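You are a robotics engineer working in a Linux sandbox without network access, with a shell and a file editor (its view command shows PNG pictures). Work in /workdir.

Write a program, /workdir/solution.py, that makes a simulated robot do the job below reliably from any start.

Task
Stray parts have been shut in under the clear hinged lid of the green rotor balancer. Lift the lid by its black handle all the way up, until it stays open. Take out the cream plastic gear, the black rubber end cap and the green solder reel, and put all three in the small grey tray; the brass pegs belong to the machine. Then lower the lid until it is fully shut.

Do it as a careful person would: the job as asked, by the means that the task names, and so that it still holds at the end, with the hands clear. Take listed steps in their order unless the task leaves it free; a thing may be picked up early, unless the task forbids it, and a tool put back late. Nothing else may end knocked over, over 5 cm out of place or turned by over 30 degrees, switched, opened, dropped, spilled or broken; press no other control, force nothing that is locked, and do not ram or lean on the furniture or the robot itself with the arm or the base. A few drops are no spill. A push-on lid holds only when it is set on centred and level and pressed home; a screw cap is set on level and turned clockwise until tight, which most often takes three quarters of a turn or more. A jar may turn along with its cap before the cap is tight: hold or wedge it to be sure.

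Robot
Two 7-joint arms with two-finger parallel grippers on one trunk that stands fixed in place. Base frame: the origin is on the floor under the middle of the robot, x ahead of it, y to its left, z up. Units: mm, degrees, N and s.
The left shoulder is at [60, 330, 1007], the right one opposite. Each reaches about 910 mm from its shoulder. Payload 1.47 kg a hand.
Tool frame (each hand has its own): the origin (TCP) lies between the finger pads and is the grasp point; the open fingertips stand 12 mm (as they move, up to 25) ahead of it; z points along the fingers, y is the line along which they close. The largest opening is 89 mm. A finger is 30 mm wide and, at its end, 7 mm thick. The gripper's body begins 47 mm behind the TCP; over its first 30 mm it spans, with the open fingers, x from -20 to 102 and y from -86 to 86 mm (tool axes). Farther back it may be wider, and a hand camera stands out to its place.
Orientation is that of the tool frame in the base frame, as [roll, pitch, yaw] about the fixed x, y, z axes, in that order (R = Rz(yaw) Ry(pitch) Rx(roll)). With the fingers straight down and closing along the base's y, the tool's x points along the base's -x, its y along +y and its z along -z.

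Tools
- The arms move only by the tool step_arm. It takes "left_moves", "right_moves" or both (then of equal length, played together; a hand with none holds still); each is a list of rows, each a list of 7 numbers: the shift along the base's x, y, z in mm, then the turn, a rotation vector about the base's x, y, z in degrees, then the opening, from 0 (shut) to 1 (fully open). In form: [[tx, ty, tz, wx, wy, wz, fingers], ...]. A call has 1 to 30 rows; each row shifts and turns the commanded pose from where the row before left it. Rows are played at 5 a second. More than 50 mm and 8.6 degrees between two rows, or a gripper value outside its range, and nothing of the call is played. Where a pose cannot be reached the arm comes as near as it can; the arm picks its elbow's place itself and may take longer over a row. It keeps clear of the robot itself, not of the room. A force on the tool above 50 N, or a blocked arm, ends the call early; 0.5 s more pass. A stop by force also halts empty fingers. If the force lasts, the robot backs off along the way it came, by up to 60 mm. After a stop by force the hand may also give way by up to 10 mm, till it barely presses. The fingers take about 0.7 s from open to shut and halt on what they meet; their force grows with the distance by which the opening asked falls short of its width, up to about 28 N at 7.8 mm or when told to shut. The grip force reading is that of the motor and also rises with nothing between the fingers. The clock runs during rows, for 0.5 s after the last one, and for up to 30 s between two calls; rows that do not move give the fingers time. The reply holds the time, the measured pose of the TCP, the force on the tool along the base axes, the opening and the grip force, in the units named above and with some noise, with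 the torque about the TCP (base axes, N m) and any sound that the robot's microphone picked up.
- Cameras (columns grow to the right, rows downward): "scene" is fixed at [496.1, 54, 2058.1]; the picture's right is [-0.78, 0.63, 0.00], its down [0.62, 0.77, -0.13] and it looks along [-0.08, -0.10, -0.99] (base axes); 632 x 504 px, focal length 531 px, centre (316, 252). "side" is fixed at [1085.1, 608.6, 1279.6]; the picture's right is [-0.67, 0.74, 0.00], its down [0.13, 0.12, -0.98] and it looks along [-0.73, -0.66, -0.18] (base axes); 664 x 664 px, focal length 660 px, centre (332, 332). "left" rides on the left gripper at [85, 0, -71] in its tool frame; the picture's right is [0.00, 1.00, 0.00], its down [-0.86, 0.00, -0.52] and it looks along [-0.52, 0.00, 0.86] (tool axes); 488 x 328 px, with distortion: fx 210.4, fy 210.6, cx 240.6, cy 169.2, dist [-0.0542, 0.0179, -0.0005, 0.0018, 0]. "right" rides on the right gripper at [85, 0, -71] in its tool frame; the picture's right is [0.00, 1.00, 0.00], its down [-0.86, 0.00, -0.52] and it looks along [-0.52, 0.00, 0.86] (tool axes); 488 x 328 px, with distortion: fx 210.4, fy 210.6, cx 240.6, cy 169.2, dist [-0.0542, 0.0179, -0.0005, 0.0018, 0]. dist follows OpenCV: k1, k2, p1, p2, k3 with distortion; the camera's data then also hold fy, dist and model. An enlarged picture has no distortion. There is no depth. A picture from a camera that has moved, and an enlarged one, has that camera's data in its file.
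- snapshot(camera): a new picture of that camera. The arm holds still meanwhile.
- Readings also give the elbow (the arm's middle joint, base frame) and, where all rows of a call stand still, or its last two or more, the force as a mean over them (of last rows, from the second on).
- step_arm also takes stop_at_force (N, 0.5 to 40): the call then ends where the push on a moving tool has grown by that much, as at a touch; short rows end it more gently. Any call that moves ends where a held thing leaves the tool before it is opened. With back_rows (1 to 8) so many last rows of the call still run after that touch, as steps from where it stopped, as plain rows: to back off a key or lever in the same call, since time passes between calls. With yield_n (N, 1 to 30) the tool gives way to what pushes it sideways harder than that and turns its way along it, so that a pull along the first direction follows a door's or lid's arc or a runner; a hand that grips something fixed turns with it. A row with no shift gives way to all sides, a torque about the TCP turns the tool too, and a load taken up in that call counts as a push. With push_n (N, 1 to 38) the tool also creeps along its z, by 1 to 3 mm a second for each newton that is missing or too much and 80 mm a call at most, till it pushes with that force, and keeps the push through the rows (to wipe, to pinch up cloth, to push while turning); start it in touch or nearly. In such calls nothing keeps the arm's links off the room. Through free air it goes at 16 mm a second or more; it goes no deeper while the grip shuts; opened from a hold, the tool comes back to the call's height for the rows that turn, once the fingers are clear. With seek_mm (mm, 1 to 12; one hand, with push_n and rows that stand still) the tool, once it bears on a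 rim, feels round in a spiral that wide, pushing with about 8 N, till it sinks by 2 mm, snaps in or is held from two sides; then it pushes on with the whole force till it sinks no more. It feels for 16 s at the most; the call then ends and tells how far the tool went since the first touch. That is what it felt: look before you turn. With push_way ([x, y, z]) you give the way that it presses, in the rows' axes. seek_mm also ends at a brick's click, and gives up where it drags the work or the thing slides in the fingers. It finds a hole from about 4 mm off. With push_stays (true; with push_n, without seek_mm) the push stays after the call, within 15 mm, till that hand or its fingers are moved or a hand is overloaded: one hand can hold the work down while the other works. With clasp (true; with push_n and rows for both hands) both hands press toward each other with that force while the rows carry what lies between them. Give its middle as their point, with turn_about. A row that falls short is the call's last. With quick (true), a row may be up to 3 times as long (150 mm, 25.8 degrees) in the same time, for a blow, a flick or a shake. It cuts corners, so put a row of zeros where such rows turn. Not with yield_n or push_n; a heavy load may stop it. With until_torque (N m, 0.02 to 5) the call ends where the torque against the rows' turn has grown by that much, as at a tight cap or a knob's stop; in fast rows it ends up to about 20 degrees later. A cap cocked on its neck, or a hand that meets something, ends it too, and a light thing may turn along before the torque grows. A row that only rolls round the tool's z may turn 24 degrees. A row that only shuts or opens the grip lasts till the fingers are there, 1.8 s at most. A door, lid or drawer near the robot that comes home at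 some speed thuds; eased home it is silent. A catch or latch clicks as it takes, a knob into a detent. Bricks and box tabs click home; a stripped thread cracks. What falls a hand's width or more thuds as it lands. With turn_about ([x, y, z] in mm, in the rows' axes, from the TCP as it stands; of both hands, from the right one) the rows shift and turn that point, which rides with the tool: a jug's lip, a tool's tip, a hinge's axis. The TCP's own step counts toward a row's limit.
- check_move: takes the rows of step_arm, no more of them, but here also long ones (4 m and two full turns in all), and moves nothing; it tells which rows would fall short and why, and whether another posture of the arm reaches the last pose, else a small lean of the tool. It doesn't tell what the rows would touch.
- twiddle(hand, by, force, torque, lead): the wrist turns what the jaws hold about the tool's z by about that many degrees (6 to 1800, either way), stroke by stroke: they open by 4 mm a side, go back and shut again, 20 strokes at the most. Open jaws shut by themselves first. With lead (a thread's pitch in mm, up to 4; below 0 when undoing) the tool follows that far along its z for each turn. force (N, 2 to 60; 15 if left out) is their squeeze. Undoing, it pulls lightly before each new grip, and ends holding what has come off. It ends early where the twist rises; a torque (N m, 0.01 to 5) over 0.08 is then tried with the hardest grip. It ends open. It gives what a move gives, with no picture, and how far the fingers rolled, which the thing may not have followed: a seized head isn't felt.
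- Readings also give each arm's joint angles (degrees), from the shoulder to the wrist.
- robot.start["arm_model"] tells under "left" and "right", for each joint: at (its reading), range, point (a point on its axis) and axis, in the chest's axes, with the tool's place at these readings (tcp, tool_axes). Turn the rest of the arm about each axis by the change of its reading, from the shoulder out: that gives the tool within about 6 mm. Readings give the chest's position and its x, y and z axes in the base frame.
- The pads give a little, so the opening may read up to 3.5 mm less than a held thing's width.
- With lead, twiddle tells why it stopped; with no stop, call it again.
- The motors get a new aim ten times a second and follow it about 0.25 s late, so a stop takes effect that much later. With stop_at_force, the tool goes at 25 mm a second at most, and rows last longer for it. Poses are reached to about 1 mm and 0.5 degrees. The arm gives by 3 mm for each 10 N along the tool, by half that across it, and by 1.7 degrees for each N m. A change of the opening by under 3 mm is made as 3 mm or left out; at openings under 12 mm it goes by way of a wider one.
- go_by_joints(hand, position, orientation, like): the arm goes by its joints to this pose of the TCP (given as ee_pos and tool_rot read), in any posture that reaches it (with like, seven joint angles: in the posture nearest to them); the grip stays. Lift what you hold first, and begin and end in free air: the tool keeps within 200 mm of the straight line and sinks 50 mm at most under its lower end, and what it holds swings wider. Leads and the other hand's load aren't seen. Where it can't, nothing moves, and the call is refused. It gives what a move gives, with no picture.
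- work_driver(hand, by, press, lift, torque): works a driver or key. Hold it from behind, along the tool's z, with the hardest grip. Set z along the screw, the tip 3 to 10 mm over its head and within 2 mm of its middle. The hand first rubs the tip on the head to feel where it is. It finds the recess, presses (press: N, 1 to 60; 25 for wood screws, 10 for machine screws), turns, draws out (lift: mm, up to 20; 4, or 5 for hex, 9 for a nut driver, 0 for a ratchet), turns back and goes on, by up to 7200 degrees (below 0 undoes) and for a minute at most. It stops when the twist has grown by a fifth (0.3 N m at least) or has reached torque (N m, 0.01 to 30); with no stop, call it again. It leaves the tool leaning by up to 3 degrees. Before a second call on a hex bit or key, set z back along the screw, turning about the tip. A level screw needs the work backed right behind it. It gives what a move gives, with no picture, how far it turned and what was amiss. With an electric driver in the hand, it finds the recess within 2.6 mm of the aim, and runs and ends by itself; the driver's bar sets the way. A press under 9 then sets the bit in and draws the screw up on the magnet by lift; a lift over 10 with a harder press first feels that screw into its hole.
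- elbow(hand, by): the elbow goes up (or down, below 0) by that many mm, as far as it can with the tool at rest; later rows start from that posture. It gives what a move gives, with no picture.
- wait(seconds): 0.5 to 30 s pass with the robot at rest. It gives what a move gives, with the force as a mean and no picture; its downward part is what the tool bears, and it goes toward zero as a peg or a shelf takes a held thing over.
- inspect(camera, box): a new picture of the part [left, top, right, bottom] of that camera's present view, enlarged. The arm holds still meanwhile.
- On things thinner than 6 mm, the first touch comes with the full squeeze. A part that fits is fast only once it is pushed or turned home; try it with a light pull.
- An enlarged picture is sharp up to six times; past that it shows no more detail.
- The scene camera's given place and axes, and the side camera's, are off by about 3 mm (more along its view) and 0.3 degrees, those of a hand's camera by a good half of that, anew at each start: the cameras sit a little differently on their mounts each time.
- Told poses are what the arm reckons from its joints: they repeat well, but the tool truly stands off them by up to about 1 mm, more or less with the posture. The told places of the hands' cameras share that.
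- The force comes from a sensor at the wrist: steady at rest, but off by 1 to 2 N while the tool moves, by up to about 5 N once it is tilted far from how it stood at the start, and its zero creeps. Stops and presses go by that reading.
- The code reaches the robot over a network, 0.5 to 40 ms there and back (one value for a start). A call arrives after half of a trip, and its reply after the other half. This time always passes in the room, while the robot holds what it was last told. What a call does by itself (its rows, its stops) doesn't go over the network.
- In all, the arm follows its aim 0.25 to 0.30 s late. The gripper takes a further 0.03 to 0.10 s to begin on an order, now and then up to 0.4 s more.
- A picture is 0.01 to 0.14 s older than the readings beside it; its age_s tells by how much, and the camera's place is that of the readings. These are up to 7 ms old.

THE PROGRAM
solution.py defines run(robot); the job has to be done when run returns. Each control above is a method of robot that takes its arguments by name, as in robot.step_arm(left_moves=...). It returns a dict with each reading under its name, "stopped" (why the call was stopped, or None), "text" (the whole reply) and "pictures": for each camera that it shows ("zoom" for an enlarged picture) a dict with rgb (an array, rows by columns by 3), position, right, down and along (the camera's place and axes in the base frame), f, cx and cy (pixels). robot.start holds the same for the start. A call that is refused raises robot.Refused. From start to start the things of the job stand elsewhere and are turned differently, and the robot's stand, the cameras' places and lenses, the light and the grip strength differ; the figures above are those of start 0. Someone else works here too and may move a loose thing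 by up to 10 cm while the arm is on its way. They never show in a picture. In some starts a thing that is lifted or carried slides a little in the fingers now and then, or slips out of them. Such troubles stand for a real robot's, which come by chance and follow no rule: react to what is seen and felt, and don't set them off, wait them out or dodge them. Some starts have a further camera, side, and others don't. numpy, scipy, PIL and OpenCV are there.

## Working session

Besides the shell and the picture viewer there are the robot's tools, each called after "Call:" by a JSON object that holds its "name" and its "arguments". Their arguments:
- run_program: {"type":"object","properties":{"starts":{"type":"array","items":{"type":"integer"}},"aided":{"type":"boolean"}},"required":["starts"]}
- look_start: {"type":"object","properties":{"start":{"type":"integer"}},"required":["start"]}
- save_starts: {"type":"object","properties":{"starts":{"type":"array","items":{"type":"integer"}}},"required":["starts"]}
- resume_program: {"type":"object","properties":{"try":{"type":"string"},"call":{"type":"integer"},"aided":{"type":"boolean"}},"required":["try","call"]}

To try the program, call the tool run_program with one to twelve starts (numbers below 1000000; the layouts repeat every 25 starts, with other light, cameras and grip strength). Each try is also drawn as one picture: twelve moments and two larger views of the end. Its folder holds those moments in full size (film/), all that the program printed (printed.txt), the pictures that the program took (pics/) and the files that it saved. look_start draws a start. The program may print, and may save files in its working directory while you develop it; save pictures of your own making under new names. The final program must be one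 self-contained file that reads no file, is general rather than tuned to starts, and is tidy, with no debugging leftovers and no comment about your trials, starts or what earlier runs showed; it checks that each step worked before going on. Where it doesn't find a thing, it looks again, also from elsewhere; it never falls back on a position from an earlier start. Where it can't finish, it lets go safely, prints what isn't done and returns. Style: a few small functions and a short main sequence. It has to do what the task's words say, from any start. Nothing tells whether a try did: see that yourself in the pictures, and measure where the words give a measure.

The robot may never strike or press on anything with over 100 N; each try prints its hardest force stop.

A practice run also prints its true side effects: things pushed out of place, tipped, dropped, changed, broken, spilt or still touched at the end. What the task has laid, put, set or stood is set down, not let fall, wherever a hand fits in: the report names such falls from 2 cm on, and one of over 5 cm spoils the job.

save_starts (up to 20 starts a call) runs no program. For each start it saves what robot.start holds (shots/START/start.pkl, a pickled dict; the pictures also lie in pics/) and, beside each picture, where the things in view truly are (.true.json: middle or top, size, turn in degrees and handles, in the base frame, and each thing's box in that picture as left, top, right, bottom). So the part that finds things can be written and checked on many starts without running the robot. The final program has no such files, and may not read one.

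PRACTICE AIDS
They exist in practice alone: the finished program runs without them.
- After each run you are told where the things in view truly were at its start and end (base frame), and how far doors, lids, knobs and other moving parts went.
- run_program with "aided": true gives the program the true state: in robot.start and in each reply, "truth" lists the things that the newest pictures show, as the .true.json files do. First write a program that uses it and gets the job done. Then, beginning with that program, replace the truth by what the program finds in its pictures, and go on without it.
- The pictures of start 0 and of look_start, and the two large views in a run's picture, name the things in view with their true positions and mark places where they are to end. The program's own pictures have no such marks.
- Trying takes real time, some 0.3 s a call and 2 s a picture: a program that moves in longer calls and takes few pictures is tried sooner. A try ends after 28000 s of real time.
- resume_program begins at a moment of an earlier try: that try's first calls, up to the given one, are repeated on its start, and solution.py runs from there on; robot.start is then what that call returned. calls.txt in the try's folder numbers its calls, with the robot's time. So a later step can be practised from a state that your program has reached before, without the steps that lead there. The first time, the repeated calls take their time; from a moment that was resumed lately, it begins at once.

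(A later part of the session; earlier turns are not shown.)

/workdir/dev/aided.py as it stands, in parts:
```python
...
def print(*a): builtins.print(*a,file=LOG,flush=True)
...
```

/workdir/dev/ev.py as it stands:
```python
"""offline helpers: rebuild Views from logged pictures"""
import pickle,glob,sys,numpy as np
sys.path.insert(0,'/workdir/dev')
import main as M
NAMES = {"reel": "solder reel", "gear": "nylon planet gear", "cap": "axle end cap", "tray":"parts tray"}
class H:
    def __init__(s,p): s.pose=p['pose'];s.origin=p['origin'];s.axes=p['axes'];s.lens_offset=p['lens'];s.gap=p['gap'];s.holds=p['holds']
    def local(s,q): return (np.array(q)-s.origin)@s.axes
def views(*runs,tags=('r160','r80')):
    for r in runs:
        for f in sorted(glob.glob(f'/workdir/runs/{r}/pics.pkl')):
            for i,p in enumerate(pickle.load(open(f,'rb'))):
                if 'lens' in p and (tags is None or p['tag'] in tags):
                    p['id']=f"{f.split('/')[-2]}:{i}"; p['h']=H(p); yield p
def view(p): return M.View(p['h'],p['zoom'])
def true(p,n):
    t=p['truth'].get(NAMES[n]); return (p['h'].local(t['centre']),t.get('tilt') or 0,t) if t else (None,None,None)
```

Call:
{"name": "run_program", "arguments": {"starts": [50,56,58,61], "aided": true}}

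```text
start 50: the program ran to its end; ended at 527 s after 305 calls; force stops 3, the hardest at 50 N; side effects: balancer table was changed; gear was dropped, not set down; nylon planet gear was let fall 8 cm into its place; picture: runs/015_start50/film.png
truly, at the start (base frame, mm): rotor balancer guard middle [580.0, -180.0, 983.0], turned to -0.0 degrees (shut 0.0, open 95.0); nylon planet gear middle [626.0, -162.0, 872.0], turned 164.0 degrees; parts tray middle [576.0, 151.0, 826.0], turned -52.0 degrees; axle end cap middle [664.0, -258.0, 878.0], turned 106.0 degrees; solder reel middle [589.0, -244.0, 881.0], turned -166.0 degrees; gauss meter probe arm middle [667.0, 450.0, 1096.0], turned to 75.0 degrees (shut 0.0, open 75.0); rotor balancer power switch middle [478.0, -429.0, 870.0], turned to -0.0 degrees (shut 0.0, open 90.0); rotor balancer start button middle [483.0, -505.0, 870.0], slid to -0.0 (shut 0.0, open 4.0)
truly, at the end (base frame, mm): rotor balancer guard middle [580.0, -180.0, 983.0], turned to -0.0 degrees (shut 0.0, open 95.0); nylon planet gear middle [588.0, 121.0, 811.0], turned -104.0 degrees; parts tray middle [582.0, 169.0, 826.0], turned -60.0 degrees; axle end cap middle [613.0, 162.0, 818.0], turned -97.0 degrees; solder reel middle [556.0, 190.0, 820.0], turned -140.0 degrees; rotor balancer power switch middle [478.0, -429.0, 870.0], turned to -0.0 degrees (shut 0.0, open 90.0); rotor balancer spindle middle [610.0, -180.0, 860.0], turned to 14.2 degrees (shut 0.0, open 360.0); rotor balancer start button middle [483.0, -505.0, 870.0], slid to -0.0 (shut 0.0, open 4.0); magnetiser fire button middle [463.0, 661.0, 955.0], slid to -0.0 (shut 0.0, open 4.0); rotor bench rules drawer middle [473.0, -261.0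, 686.0], slid to 0.0 (shut 0.0, open 332.0); magnetiser charge button middle [463.0, 727.0, 955.0], slid to -0.0 (shut 0.0, open 4.0)
truly, parts that move: rotor balancer guard turns from 0 (shut) to 95 (open) degrees: -0 at the start, -0 to 95 on the way, -0 at the end; gauss meter probe arm turns from 0 (shut) to 75 (open) degrees: 75 at the start, 75 to 75 on the way, 75 at the end; rotor balancer power switch turns from 0 (shut) to 90 (open) degrees: -0 at the start, -0 to -0 on the way, -0 at the end; rotor balancer start button slides from 0 (shut) to 4 (open) mm: -0 at the start, -0 to -0 on the way, -0 at the end; magnetiser fire button slides from 0 (shut) to 4 (open) mm: -0 at the start, -0 to -0 on the way, -0 at the end; magnetiser charge button slides from 0 (shut) to 4 (open) mm: -0 at the start, -0 to -0 on the way, -0 at the end; rotor balancer spindle turns from 0 (shut) to 360 (open) degrees: 0 at the start, -0.2 to 14.2 on the way, 14.2 at the end; rotor bench rules drawer slides from 0 (shut) to 332 (open) mm: 0 at the start, 0 to 0 on the way, 0 at the end

start 56: the program ran to its end; ended at 1661 s after 982 calls; force stops 0; side effects: gear was dropped, not set down; nylon planet gear was let fall 9 cm into its place; picture: runs/015_start56/film.png
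truly, at the start (base frame, mm): rotor balancer guard middle [580.0, -80.0, 983.0], turned to -0.0 degrees (shut 0.0, open 95.0); nylon planet gear middle [525.0, -71.0, 872.0], turned 139.0 degrees; parts tray middle [391.0, 322.0, 825.0], turned 58.0 degrees; axle end cap middle [589.0, -173.0, 878.0], turned 129.0 degrees; solder reel middle [659.0, -88.0, 881.0], turned 21.0 degrees; rotor balancer power switch middle [478.0, -329.0, 870.0], turned to -0.0 degrees (shut 0.0, open 90.0); rotor balancer start button middle [483.0, -405.0, 870.0], slid to -0.0 (shut 0.0, open 4.0); rotor balancer stop button middle [483.0, -476.0, 870.0], slid to -0.0 (shut 0.0, open 4.0); gauss meter probe arm middle [667.0, 550.0, 1096.0], turned to 75.0 degrees (shut 0.0, open 75.0)
truly, at the end (base frame, mm): rotor balancer guard middle [814.0, -80.0, 1264.0], turned to 95.0 degrees (shut 0.0, open 95.0); nylon planet gear middle [469.0, 118.0, 822.0], turned -153.0 degrees; parts tray middle [391.0, 322.0, 825.0], turned 58.0 degrees; axle end cap middle [505.0, 32.0, 862.0], turned -157.0 degrees; solder reel middle [659.0, -88.0, 881.0], turned 21.0 degrees; rotor balancer spindle middle [610.0, -80.0, 860.0], turned to 0.1 degrees (shut 0.0, open 360.0); magnetiser fire button middle [463.0, 761.0, 955.0], slid to -0.0 (shut 0.0, open 4.0)
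truly, parts that move: rotor balancer guard turns from 0 (shut) to 95 (open) degrees: -0 at the start, -0 to 95 on the way, 95 at the end; rotor balancer power switch turns from 0 (shut) to 90 (open) degrees: -0 at the start, -0 to -0 on the way, -0 at the end; rotor balancer start button slides from 0 (shut) to 4 (open) mm: -0 at the start, -0 to -0 on the way, -0 at the end; rotor balancer stop button slides from 0 (shut) to 4 (open) mm: -0 at the start, -0 to -0 on the way, -0 at the end; gauss meter probe arm turns from 0 (shut) to 75 (open) degrees: 75 at the start, 75 to 75 on the way, 75 at the end; magnetiser fire button slides from 0 (shut) to 4 (open) mm: -0 at the start, -0 to -0 on the way, -0 at the end; rotor balancer spindle turns from 0 (shut) to 360 (open) degrees: -0 at the start, -0 to 0.1 on the way, 0.1 at the end; rotor bench rules drawer slides from 0 (shut) to 332 (open) mm: 0 at the start, 0 to 0 on the way, 0 at the end
Not done: the gear is not in the tray: the gear is nowhere to be seen
Not done: the cap is not in the tray: the cap finds no place in the tray
Not done: the reel is not in the tray: the reel can't be taken hold of
Not done: the lid's handle has gone out of sight

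start 58: the program ran to its end; ended at 470 s after 272 calls; force stops 0; side effects: gear was dropped, not set down; nylon planet gear was let fall 6 cm into its place; picture: runs/015_start58/film.png
truly, at the start (base frame, mm): rotor balancer guard middle [680.0, -130.0, 983.0], turned to -0.0 degrees (shut 0.0, open 95.0); nylon planet gear middle [692.0, -41.0, 872.0], turned 13.0 degrees; parts tray middle [535.0, 223.0, 825.0], turned 163.0 degrees; axle end cap middle [738.0, -219.0, 878.0], turned 110.0 degrees; solder reel middle [744.0, -139.0, 881.0], turned -69.0 degrees; rotor balancer power switch middle [578.0, -379.0, 870.0], turned to -0.0 degrees (shut 0.0, open 90.0)
truly, at the end (base frame, mm): rotor balancer guard middle [680.0, -130.0, 983.0], turned to -0.0 degrees (shut 0.0, open 95.0); nylon planet gear middle [542.0, 232.0, 810.0], turned -108.0 degrees; parts tray middle [537.0, 227.0, 825.0], turned 165.0 degrees; axle end cap middle [486.0, 203.0, 816.0], turned -91.0 degrees; solder reel middle [494.0, 259.0, 831.0], turned 9.0 degrees; rotor balancer power switch middle [578.0, -379.0, 870.0], turned to -0.0 degrees (shut 0.0, open 90.0); rotor balancer spindle middle [710.0, -130.0, 860.0], turned to 0.5 degrees (shut 0.0, open 360.0); rotor balancer start button middle [583.0, -455.0, 870.0], slid to -0.0 (shut 0.0, open 4.0); rotor bench rules drawer middle [573.0, -211.0, 686.0], slid to 0.0 (shut 0.0, open 332.0)
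truly, parts that move: rotor balancer guard turns from 0 (shut) to 95 (open) degrees: -0 at the start, -0 to 95 on the way, -0 at the end; rotor balancer power switch turns from 0 (shut) to 90 (open) degrees: -0 at the start, -0 to -0 on the way, -0 at the end; rotor balancer spindle turns from 0 (shut) to 360 (open) degrees: 0 at the start, -0.1 to 0.5 on the way, 0.5 at the end; rotor balancer start button slides from 0 (shut) to 4 (open) mm: -0 at the start, -0 to -0 on the way, -0 at the end; rotor bench rules drawer slides from 0 (shut) to 332 (open) mm: 0 at the start, 0 to 0 on the way, 0 at the end; rotor balancer stop button slides from 0 (shut) to 4 (open) mm: -0 at the start, -0 to -0 on the way, -0 at the end; gauss meter zero button slides from 0 (shut) to 4 (open) mm: -0 at the start, -0 to -0 on the way, -0 at the end; gauss meter power switch turns from 0 (shut) to 90 (open) degrees: -0 at the start, -0 to -0 on the way, -0 at the end

start 61: the program ran to its end; ended at 408 s after 239 calls; force stops 0; side effects: solder reel was let fall 5 cm into its place; picture: runs/015_start61/film.png
truly, at the start (base frame, mm): rotor balancer guard middle [580.0, -80.0, 983.0], turned to -0.0 degrees (shut 0.0, open 95.0); nylon planet gear middle [703.0, -99.0, 872.0], turned -112.0 degrees; parts tray middle [540.0, 231.0, 825.0], turned 23.0 degrees; axle end cap middle [611.0, -152.0, 878.0], turned 146.0 degrees; solder reel middle [531.0, -72.0, 881.0], turned 11.0 degrees; rotor balancer power switch middle [478.0, -329.0, 870.0], turned to -0.0 degrees (shut 0.0, open 90.0); rotor balancer start button middle [483.0, -405.0, 870.0], slid to -0.0 (shut 0.0, open 4.0); rotor balancer stop button middle [483.0, -476.0, 870.0],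 slid to -0.0 (shut 0.0, open 4.0); gauss meter probe arm middle [667.0, 550.0, 1096.0], turned to 75.0 degrees (shut 0.0, open 75.0)
truly, at the end (base frame, mm): rotor balancer guard middle [580.0, -80.0, 983.0], turned to -0.0 degrees (shut 0.0, open 95.0); nylon planet gear middle [478.0, 217.0, 810.0], turned -162.0 degrees; parts tray middle [540.0, 233.0, 825.0], turned 23.0 degrees; axle end cap middle [493.0, 158.0, 817.0], turned -157.0 degrees; solder reel middle [540.0, 248.0, 819.0], turned 168.0 degrees; rotor balancer power switch middle [478.0, -329.0, 870.0], turned to -0.0 degrees (shut 0.0, open 90.0); rotor balancer spindle middle [610.0, -80.0, 860.0], turned to -0.2 degrees (shut 0.0, open 360.0); rotor balancer start button middle [483.0, -405.0, 870.0], slid to -0.0 (shut 0.0, open 4.0); rotor bench rules drawer middle [473.0, -161.0, 686.0], slid to 0.0 (shut 0.0, open 332.0); magnetiser fire button middle [463.0, 761.0, 955.0], slid to -0.0 (shut 0.0, open 4.0)
truly, parts that move: rotor balancer guard turns from 0 (shut) to 95 (open) degrees: -0 at the start, -0 to 95 on the way, -0 at the end; rotor balancer power switch turns from 0 (shut) to 90 (open) degrees: -0 at the start, -0 to -0 on the way, -0 at the end; rotor balancer start button slides from 0 (shut) to 4 (open) mm: -0 at the start, -0 to -0 on the way, -0 at the end; rotor balancer stop button slides from 0 (shut) to 4 (open) mm: -0 at the start, -0 to -0 on the way, -0 at the end; gauss meter probe arm turns from 0 (shut) to 75 (open) degrees: 75 at the start, 75 to 75 on the way, 75 at the end; magnetiser fire button slides from 0 (shut) to 4 (open) mm: -0 at the start, -0 to -0 on the way, -0 at the end; rotor balancer spindle turns from 0 (shut) to 360 (open) degrees: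 -0 at the start, -0.3 to -0 on the way, -0.2 at the end; rotor bench rules drawer slides from 0 (shut) to 332 (open) mm: 0 at the start, 0 to 0 on the way, 0 at the end
```

```bash
cd /workdir && cat > dev/lg.sh <<'E'
#!/bin/sh
# compact log: lg.sh run [from] [to]
grep -vE "scores|swing|lid_angle|find_machine|unwind" /workdir/runs/$1/log.txt | sed -E 's/right hand out of reach, approached as far as the arm can: /short /; s/\(the readings.*//; s/; the commanded.*//; s/array//; s/ q \[.*//; s/\. / /g; s/ +/ /g; s/ -> None//' | cut -c1-170 | sed -n "${2:-1},${3:-999}p"
E
chmod +x dev/lg.sh; dev/lg.sh 015_start50 3 80
```

```text
 pic 8 #51 at [236 18 66.] [0.06, -0.01, 1.0, -1.0, 0.01, 0.54] gear [234 17 66.] err 1
touch_down [35] -> -1.0 #55 t 86.5 p [230 16 91.] gap 62.8
pick ['gear'] -> True true (([233., 17., 72.]), 0) hdg 16 #57 t 89.0 p [230 16 96.] gap 46.7
 DROP 59 at [218.1 52.7 106.2] []
put ['gear'] true (([224., 39., 72.]), 0) hdg 30 #60 t 94.9 p [218 53 106.] gap 0.0
 pic 9 #64 at [218 53 66.] [0.11, 0.59, 1.0, 0.99, 0.75, 0.3] gear [226 40 66.] err 3 cap [272 -80 66.] err 1 reel [196 -66 66.] err 1
 pic 10 #67 at [188 331 0.] [0.88, -1.0, 0.39, 0.26, 0.19, 0.35] tray [186 332 0.] err 3
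 pic 11 #70 at [226 40 66.] [0.08, -0.0, 1.0, 0.39, 0.03, 0.22] gear [226 40 66.] err 2
touch_down [35] -> -0.7 #74 t 120.0 p [223 39 91.] gap 62.8
pick ['gear'] -> True true (([225., 38., 72.]), 0) hdg 16 #76 t 122.7 p [223 38 96.] gap 44.4
 DROP 78 at [199.3 298 121.2] []
put ['gear'] true (([198., 283., 11.]), 1) hdg 119 #79 t 133.2 p [199 298 121.] gap 0.0
 pic 12 #84 at [199 298 4.] [0.84, -1.0, 1.0, 0.25, 0.19, 0.22] tray [186 332 0.] err 3 gear [199 285 4.] err 2
 pic 13 #87 at [272 -80 66.] [0.18, 0.97, 0.18, 1.0, 0.98] cap [271 -79 66.] err 1 reel [196 -64 66.] err 2
 pic 14 #90 at [271 -79 66.] [0.03, -1.0, 0.31, 1.0, 0.04, 0.47] cap [271 -79 66.] err 1
touch_down [35] -> -1.5 #94 t 158.4 p [267 -80 94.] gap 41.2
pick ['cap'] -> True true (([271., -80., 78.]), 0) hdg 8 #96 t 160.9 p [267 -80 97.] gap 17.9
 DROP 98 at [243.9 -14.1 111.5] []
 ! 100 ['stopped in row 5 (right hand): the force on the tool passed its limit at 50 N 
 ! 102 ['stopped in row 4 (right hand): the force on the tool passed its limit at 50 N 
put ['cap'] true (([248., 19., 78.]), 0) hdg 22 #103 t 174.8 p [235 19 115.] gap 0.0
 pic 15 #107 at [235 19 66.] [0.1, 0.96, 0.8, 0.99, 0.98] gear [199 291 4.] err 8 cap [249 20 66.] err 1 reel [244 73 66.] err 3
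 pic 16 #110 at [186 332 0.] [0.86, -1.0, 1.0, 0.31, 0.19, 0.33] tray [186 331 0.] err 2 gear [199 284 4.] err 1
 pic 17 #113 at [249 20 66.] [0.07, -0.0, 0.3, 1.0, 0.81, 0.37] cap [249 19 66.] err 1 reel [244 70 66.] err 1
touch_down [35] -> -0.9 #117 t 200.1 p [251 15 94.] gap 41.6
pick ['cap'] -> True true (([250., 19., 78.]), 0) hdg 96 #119 t 202.6 p [251 15 98.] gap 18.4
 DROP 121 at [246.1 24.3 140.4] []
put ['cap'] true (([274., 28., 79.]), 90) hdg 95 #122 t 208.5 p [246 24 140.] gap 0.0
 pic 18 #125 at [246 24 66.] [0.09, 0.96, 0.76, 1.0, 0.99] gear [198 289 4.] err 6 cap [276 29 66.] err 2 reel [244 72 66.] err 3
 pic 19 #128 at [186 331 0.] [0.84, -1.0, 1.0, 0.23, 0.18, 0.34] tray [186 331 0.] err 3 gear [198 284 4.] err 1
 pic 20 #131 at [276 29 66.] [-0.02, -1.0, 0.15, 0.99, 0.97] cap [276 26 66.] err 3 reel [244 71 66.] err 1
touch_down [35] -> -1.5 #135 t 232.9 p [278 22 94.] gap 41.2
pick ['cap'] -> True true (([277., 28., 79.]), 90) hdg 112 #137 t 235.6 p [278 22 97.] gap 21.2
 DROP 139 at [256.3 54.8 140.2] []
put ['cap'] true (([334., 25., 79.]), 90) hdg 106 #140 t 242.0 p [256 55 140.] gap 0.0
 pic 21 #143 at [256 55 66.] [0.11, 0.89, 1.0, 0.96, 0.99] gear [197 290 4.] err 7 cap [348 27 50.] err 14 reel [244 72 66.] err 2
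 pic 22 #146 at [186 331 0.] [0.84, -1.0, 1.0, 0.31, 0.17, 0.33] tray [186 331 0.] err 3 gear [199 284 4.] err 2
 pic 23 #149 at [348 27 50.] [0.04, -1.0, 0.39, 0.78, 0.02, 0.16] cap [334 26 66.] err 1
pick ['cap'] -> False true (([334., 25., 79.]), 90) hdg 8 #149 t 254.2 p [312 17 161.] gap 88.8
 pic 24 #152 at [334 26 66.] [0.04, -1.0, 0.22, 0.72, 0.06, 0.36] cap [335 26 66.] err 1
touch_down [35] -> -1.9 #156 t 269.2 p [330 24 94.] gap 41.6
pick ['cap'] -> True true (([334., 26., 79.]), 90) hdg 16 #158 t 271.9 p [330 24 98.] gap 21.2
 pic 25 #162 at [186 331 0.] [0.53, -1.0, 0.25] tray [184 332 0.] err 4
touch_down [60] -> 1.5 #166 t 294.9 p [216 325 37.] gap 20.7
put ['cap'] true (([217., 328., 18.]), 91) hdg 63 #169 t 299.5 p [216 325 98.] gap 30.8
 pic 26 #174 at [216 325 4.] [0.88, -1.0, 1.0, 0.97, 0.2, 0.26] tray [186 331 0.] err 2 gear [198 284 4.] err 1 cap [220 331 4.] err 4
 pic 27 #178 at [244 72 66.] [0.13, 0.91, 1.0, 0.91, 0.98] gear [198 290 4.] err 7 cap [220 337 4.] err 9 reel [244 72 66.] err 2
 pic 28 #181 at [244 72 66.] [0.07, -0.02, 0.21, 0.18, 0.99] reel [243 71 66.] err 1
touch_down [35] -> -0.9 #185 t 323.4 p [240 69 89.] gap 70.4
pick ['reel'] -> True true (([243., 70., 81.]), 0) hdg 24 #187 t 325.9 p [240 69 95.] gap 55.9
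 DROP 189 at [177.2 245.4 100.9] []
put ['reel'] true (([ 90., 236., 27.]), 90) hdg 62 #190 t 334.2 p [177 245 101.] gap 0.0
 pic 29 #194 at [177 245 4.] [0.74, -1.0, 1.0, 0.92, 0.13, 0.63] tray [185 331 0.] err 2 gear [199 286 4.] err 3 cap [222 333 4.] err 7 reel [ 89 238 0.] err 2
 pic 30 #197 at [ 89 238 0.] [-0.08, -1.0, 0.36, 0.26, 0.12, 0.67] reel [ 89 235 0.] err 1
touch_down [60] -> -1.7 #202 t 360.0 p [ 84 238 28.] gap 46.0
pick ['reel'] -> True true (([ 90., 235., 27.]), 90) hdg -27 #204 t 362.4 p [ 84 238 32.] gap 29.9
 DROP 206 at [ 89.8 243.2 80.7] []
 ! 208 ['stopped in row 8 (right hand): the held thing left the tool
put ['reel'] true (([110., 277., 27.]), 90) hdg 14 #209 t 370.2 p [118 299 92.] gap 0.0
 pic 31 #214 at [118 299 4.] [0.65, -1.0, 1.0, 0.94, 0.17, 0.74] tray [192 348 0.] err 3 gear [199 301 4.] err 4 cap [230 343 4.] err 8 reel [109 277 0.] err 1
 pic 32 #217 at [109 277 0.] [-1.0, -1.0, 0.17, 0.38, 0.07, 0.89] reel [110 280 0.] err 3
touch_down [60] -> -1.5 #222 t 395.9 p [103 280 25.] gap 45.5
pick ['reel'] -> True true (([110., 280., 27.]), 90) hdg 0 #224 t 398.4 p [103 280 29.] gap 29.9
 DROP 226 at [137.7 304.7 88.8] []
put ['reel'] true (([121., 249., 15.]), 180) hdg 21 #227 t 404.0 p [138 305 89.] gap 0.0
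 pic 33 #231 at [138 305 4.] [0.72, -1.0, 1.0, 0.94, 0.48, 0.16] tray [192 349 0.] err 2 gear [199 301 4.] err 3 cap [229 345 4.] err 9
 pic 34 #234 at [218 0 66.] [0.14, 0.97, 0.08, 0.13, 0.14, 0.14]
 pic 35 #237 at [ 80 330 0.] [0.59, -1.0, 1.0, 0.96, 0.72, 0.15] tray [192 348 0.] err 2 gear [200 300 4.] err 3 cap [232 343 4.] err 10 reel [122 248 0.] err 1
 pic 36 #240 at [122 248 0.] [-1.0, -1.0, 0.24, 0.19, 0.85, 0.15] reel [122 250 0.] err 2
touch_down [60] -> -1.2 #244 t 432.6 p [121 249 22.] gap 64.9
pick ['reel'] -> True true (([122., 249., 15.]), 180) hdg 56 #246 t 435.1 p [121 249 26.] gap 54.5
 pic 37 #249 at [192 348 0.] [0.45, -1.0, 1.0, 0.96] gear [197 298 4.] err 1 cap [224 340 4.] err 2
 pic 38 #253 at [192 348 0.] [0.84, -1.0, 1.0, 0.98, 0.17, 0.19] tray [192 349 0.] err 2 gear [198 300 4.] err 1 cap [226 342 4.] err 5
touch_down [60] -> 0.9 #257 t 457.0 p [166 368 31.] gap 54.5
put ['reel'] true (([166., 368., 20.]), 179) hdg 43 #260 t 461.6 p [166 368 92.] gap 64.9
 pic 39 #264 at [166 368 4.] [0.85, -1.0, 1.0, 0.95, 0.99] tray [192 348 0.] err 2 gear [198 300 4.] err 1 cap [227 342 4.] err 6 reel [166 370 4.] err 3
```

```bash
cd /workdir && dev/lg.sh 015_start56 3 14; echo ...; grep -nE "DROP|pick|put|TROUBLE|unwind|lid_angle" runs/015_start56/log.txt | sed -E 's/array//; s/\. / /g; s/ +/ /g' | cut -c1-150 | awk 'NR>4' | head -48
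```

```text
 pic 9 #59 at [133 8 66.] [0.09, -0.05, 1.0, 0.53, 0.08, 0.18] gear [133 8 66.] err 0
touch_down [35] -> -0.6 #64 t 101.0 p [132 6 91.] gap 62.8
pick ['gear'] -> True true (([133., 8., 72.]), 0) hdg 56 #66 t 103.8 p [132 5 96.] gap 47.6
 DROP 68 at [ 53.9 206.4 140.2] []
put ['gear'] true (([ 79., 198., 22.]), 90) hdg 60 #69 t 112.9 p [ 54 206 140.] gap 0.0
 pic 10 #72 at [ 54 206 0.] [-1.0, -1.0, 0.18, 0.21, 0.18, 0.21]
 pic 11 #75 at [218 0 66.] [0.12, 0.94, 0.17, 0.99, 1.0] cap [197 -94 66.] err 0 reel [269 -9 66.] err 2
 pic 12 #78 at [ 80 330 0.] [0.85, -1.0, 0.24, 0.25, 0.19, 0.15] tray [ 1 404 0.] err 2
 pic 13 #81 at [50 0 50.] [0.08, 0.52, 0.13, 0.87, 0.07, 0.57] cap [200 -95 66.] err 3 reel [255 -11 66.] err 12
 pic 14 #84 at [ 30 200 0.] [0.23, -1.0, 0.2, 0.11, 0.14, 0.17]
 pic 15 #87 at [200 250 0.] [-1.0, -1.0, 0.41, 0.34, 0.09, 0.17]
 pic 16 #90 at [ 40 450 0.] [0.79, -1.0, 0.19, 0.32, 0.18, 0.11] tray [ 2 402 0.] err 1
...
21: DROP 68 at [ 53.9 206.4 140.2] []
22:put ['gear'] -> None true (([ 79., 198., 22.]), 90) hdg 60 #69 t 112.9 p [ 54 206 140.] gap 0.0 q [44, 13, 5, 112, 5, 35, -15]
34: unwind 105 [59, 0, -21] -> [59, 0, -21, 135, 92, 33, -120] []
36: unwind 109 [4, -67, -24] -> [-2, -64, -18, 173, 44, 57, -92] []
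42: unwind 124 [164, -25, -93] -> [22, 10, 18, 64, 173, -81, -172] []
44: unwind 129 [-16, 30, 95] -> [19, 11, 21, 63, 172, -82, -172] []
47: unwind 134 [-15, 33, 98] -> [17, 11, 24, 63, 172, -82, -171] []
50: unwind 140 [-16, 33, 98] -> [8, 12, 38, 63, 167, -82, -168] []
52: unwind 145 [-15, 28, 90] -> [24, 11, 15, 63, 174, -82, -173] []
54: unwind 150 [-16, 29, 92] -> [21, 11, 19, 63, 173, -82, -172] []
57: unwind 156 [-15, 32, 97] -> [-2, 15, 53, 64, 161, -83, -165] []
60: unwind 162 [-10, 19, 70] -> [23, 11, 16, 63, 174, -82, -172] []
62: unwind 167 [-15, 32, 97] -> [18, 11, 23, 63, 172, -82, -171] []
64: unwind 172 [-7, 17, 64] -> [25, 11, 14, 62, 174, -82, -173] []
66:pick ['cap'] -> True true (([198., -93., 78.]), 0) hdg 0 #178 t 287.9 p [187 -94 98.] gap 17.6 q [5, 31, 25, 88, 151, -47, -139]
67: DROP 180 at [136.7 24.8 128.8] []
68:put ['cap'] -> None true (([155., 8., 78.]), 0) hdg 16 #181 t 295.5 p [137 25 129.] gap 0.0 q [14, 31, 32, 85, 150, -52, -142]
69: unwind 184 [-8, 18, 65] -> [24, 11, 14, 63, 174, -82, -174] []
71: unwind 189 [-16, 31, 96] -> [20, 11, 21, 64, 172, -81, -172] []
74: unwind 194 [-15, 32, 98] -> [18, 11, 23, 63, 171, -82, -171] []
77:pick ['cap'] -> True true (([155., 9., 78.]), 0) hdg -24 #203 t 339.3 p [151 10 97.] gap 18.0 q [30, 41, 14, 72, 149, -62, -103]
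78: DROP 205 at [ 96 135.3 139.1] []
79:put ['cap'] -> None true (([113., 111., 62.]), 0) hdg 6 #206 t 347.1 p [ 96 135 139.] gap 0.0 q [36, 43, 26, 64, 144, -66, -120]
80: unwind 208 [34, 34, 27] -> [43, 32, 11, 64, 158, -71, -129] []
82: unwind 213 [-16, 33, 99] -> [17, 12, 25, 63, 171, -82, -171] []
84: unwind 218 [-15, 33, 98] -> [16, 12, 25, 63, 171, -82, -172] []
87: unwind 224 [-16, 34, 100] -> [5, 12, 42, 64, 166, -82, -168] []
90:pick ['cap'] -> False true (([113., 111., 62.]), 0) hdg 74 #228 t 387.8 p [ 60 39 298.] gap 40.8 q [-11, 62, 115, 78, 112, -95, -175]
91: unwind 230 [-16, 33, 99] -> [-4, 14, 55, 65, 160, -82, -164] []
93: unwind 235 [-16, 29, 93] -> [1, 14, 48, 64, 164, -82, -167] []
95: unwind 240 [-16, 33, 99] -> [12, 12, 31, 63, 170, -82, -170] []
97: unwind 244 [41, 55, 19] -> [41, 55, 19, 39, 150, -90, -80] []
101:pick ['cap'] -> False true (([113., 111., 62.]), 0) hdg -48 #249 t 423.3 p [ 94 100 148.] gap 40.8 q [42, 63, 22, 26, 146, -94, -82]
102: unwind 250 [42, 63, 22] -> [42, 64, 22, 24, 145, -95, -83] []
104: unwind 255 [-15, 29, 92] -> [8, 13, 38, 63, 166, -83, -168] []
107: unwind 260 [-16, 33, 99] -> [14, 12, 29, 63, 170, -82, -170] []
110: unwind 266 [-15, 33, 98] -> [15, 12, 27, 63, 170, -82, -170] []
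113:pick ['cap'] -> False true (([113., 111., 62.]), 0) hdg 74 #270 t 460.4 p [ 60 39 298.] gap 41.2 q [-12, 62, 115, 78, 112, -95, -175]
114: unwind 272 [-15, 33, 99] -> [15, 12, 28, 62, 170, -82, -170] []
116: unwind 277 [-15, 33, 98] -> [16, 12, 25, 63, 171, -82, -171] []
118: unwind 282 [-16, 33, 98] -> [16, 11, 26, 64, 170, -82, -170] []
121: unwind 288 [-16, 33, 99] -> [-5, 15, 58, 64, 159, -83, -163] []
125:pick ['cap'] -> False true (([113., 111., 62.]), 0) hdg -48 #293 t 503.0 p [ 93 99 152.] gap 41.6 q [40, 63, 33, 28, 136, -96, -80]
126: unwind 294 [40, 63, 33] -> [41, 64, 31, 26, 138, -96, -80] []
128: unwind 299 [-16, 29, 93] -> [19, 11, 22, 63, 172, -82, -172] []
131: unwind 304 [-15, 33, 98] -> [15, 12, 27, 63, 170, -82, -170] []
134: unwind 310 [-15, 33, 99] -> [13, 12, 30, 62, 170, -82, -170] []
137:pick ['cap'] -> False true (([113., 111., 62.]), 0) hdg 74 #314 t 539.7 p [ 66 54 261.] gap 41.2 q [-7, 64, 111, 78, 110, -95, -175]
```

```bash
cd /workdir && ls runs/015_start50/pics | sed -n '1,6p'; ls runs/015_start50/pics | wc -l; sed -n '90,104p' runs/015_start50/calls.txt | tr '\n' ';'; python - <<'E'
import sys; sys.path.insert(0,'/workdir/dev')
from ev import *
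for p in views('015_start50'):
    if 12<=int(p['id'].split(':')[1])<=15: print(p['id'],[true(p,n)[0].round() for n in ('cap','reel')],p['pose'][0].round())
E
ls runs/015_start50/pics | grep -E "^0?(9[0-9]|10[0-4])" | tr '\n' ' '
```

```text
000_left.json
000_left.png
000_right.json
000_right.png
000_scene.json
000_scene.png
180
90 146.9 s inspect;91 150.2 s step_arm;92 154.7 s step_arm;93 157.4 s step_arm;94 158.4 s wait;95 159.6 s step_arm;96 160.9 s step_arm;97 164.8 s step_arm;98 165.7 s step_arm;99 166.7 s wait;100 169.9 s step_arm;101 170.9 s wait;102 173.8 s step_arm;103 174.8 s wait;104 176.4 s step_arm;015_start50:12 [array([271., -80.,  78.]), array([196., -66.,  81.])] [148. 188. 175.]
015_start50:13 [array([271., -80.,  78.]), array([196., -66.,  81.])] [ 170. -143.  239.]
015_start50:14 [array([271., -80.,  78.]), array([196., -66.,  81.])] [232. -84. 176.]
015_start50:15 [array([248.,  19.,  78.]), array([243.,  70.,  81.])] [145. -61. 238.]
104_right.json 104_right.png 
```

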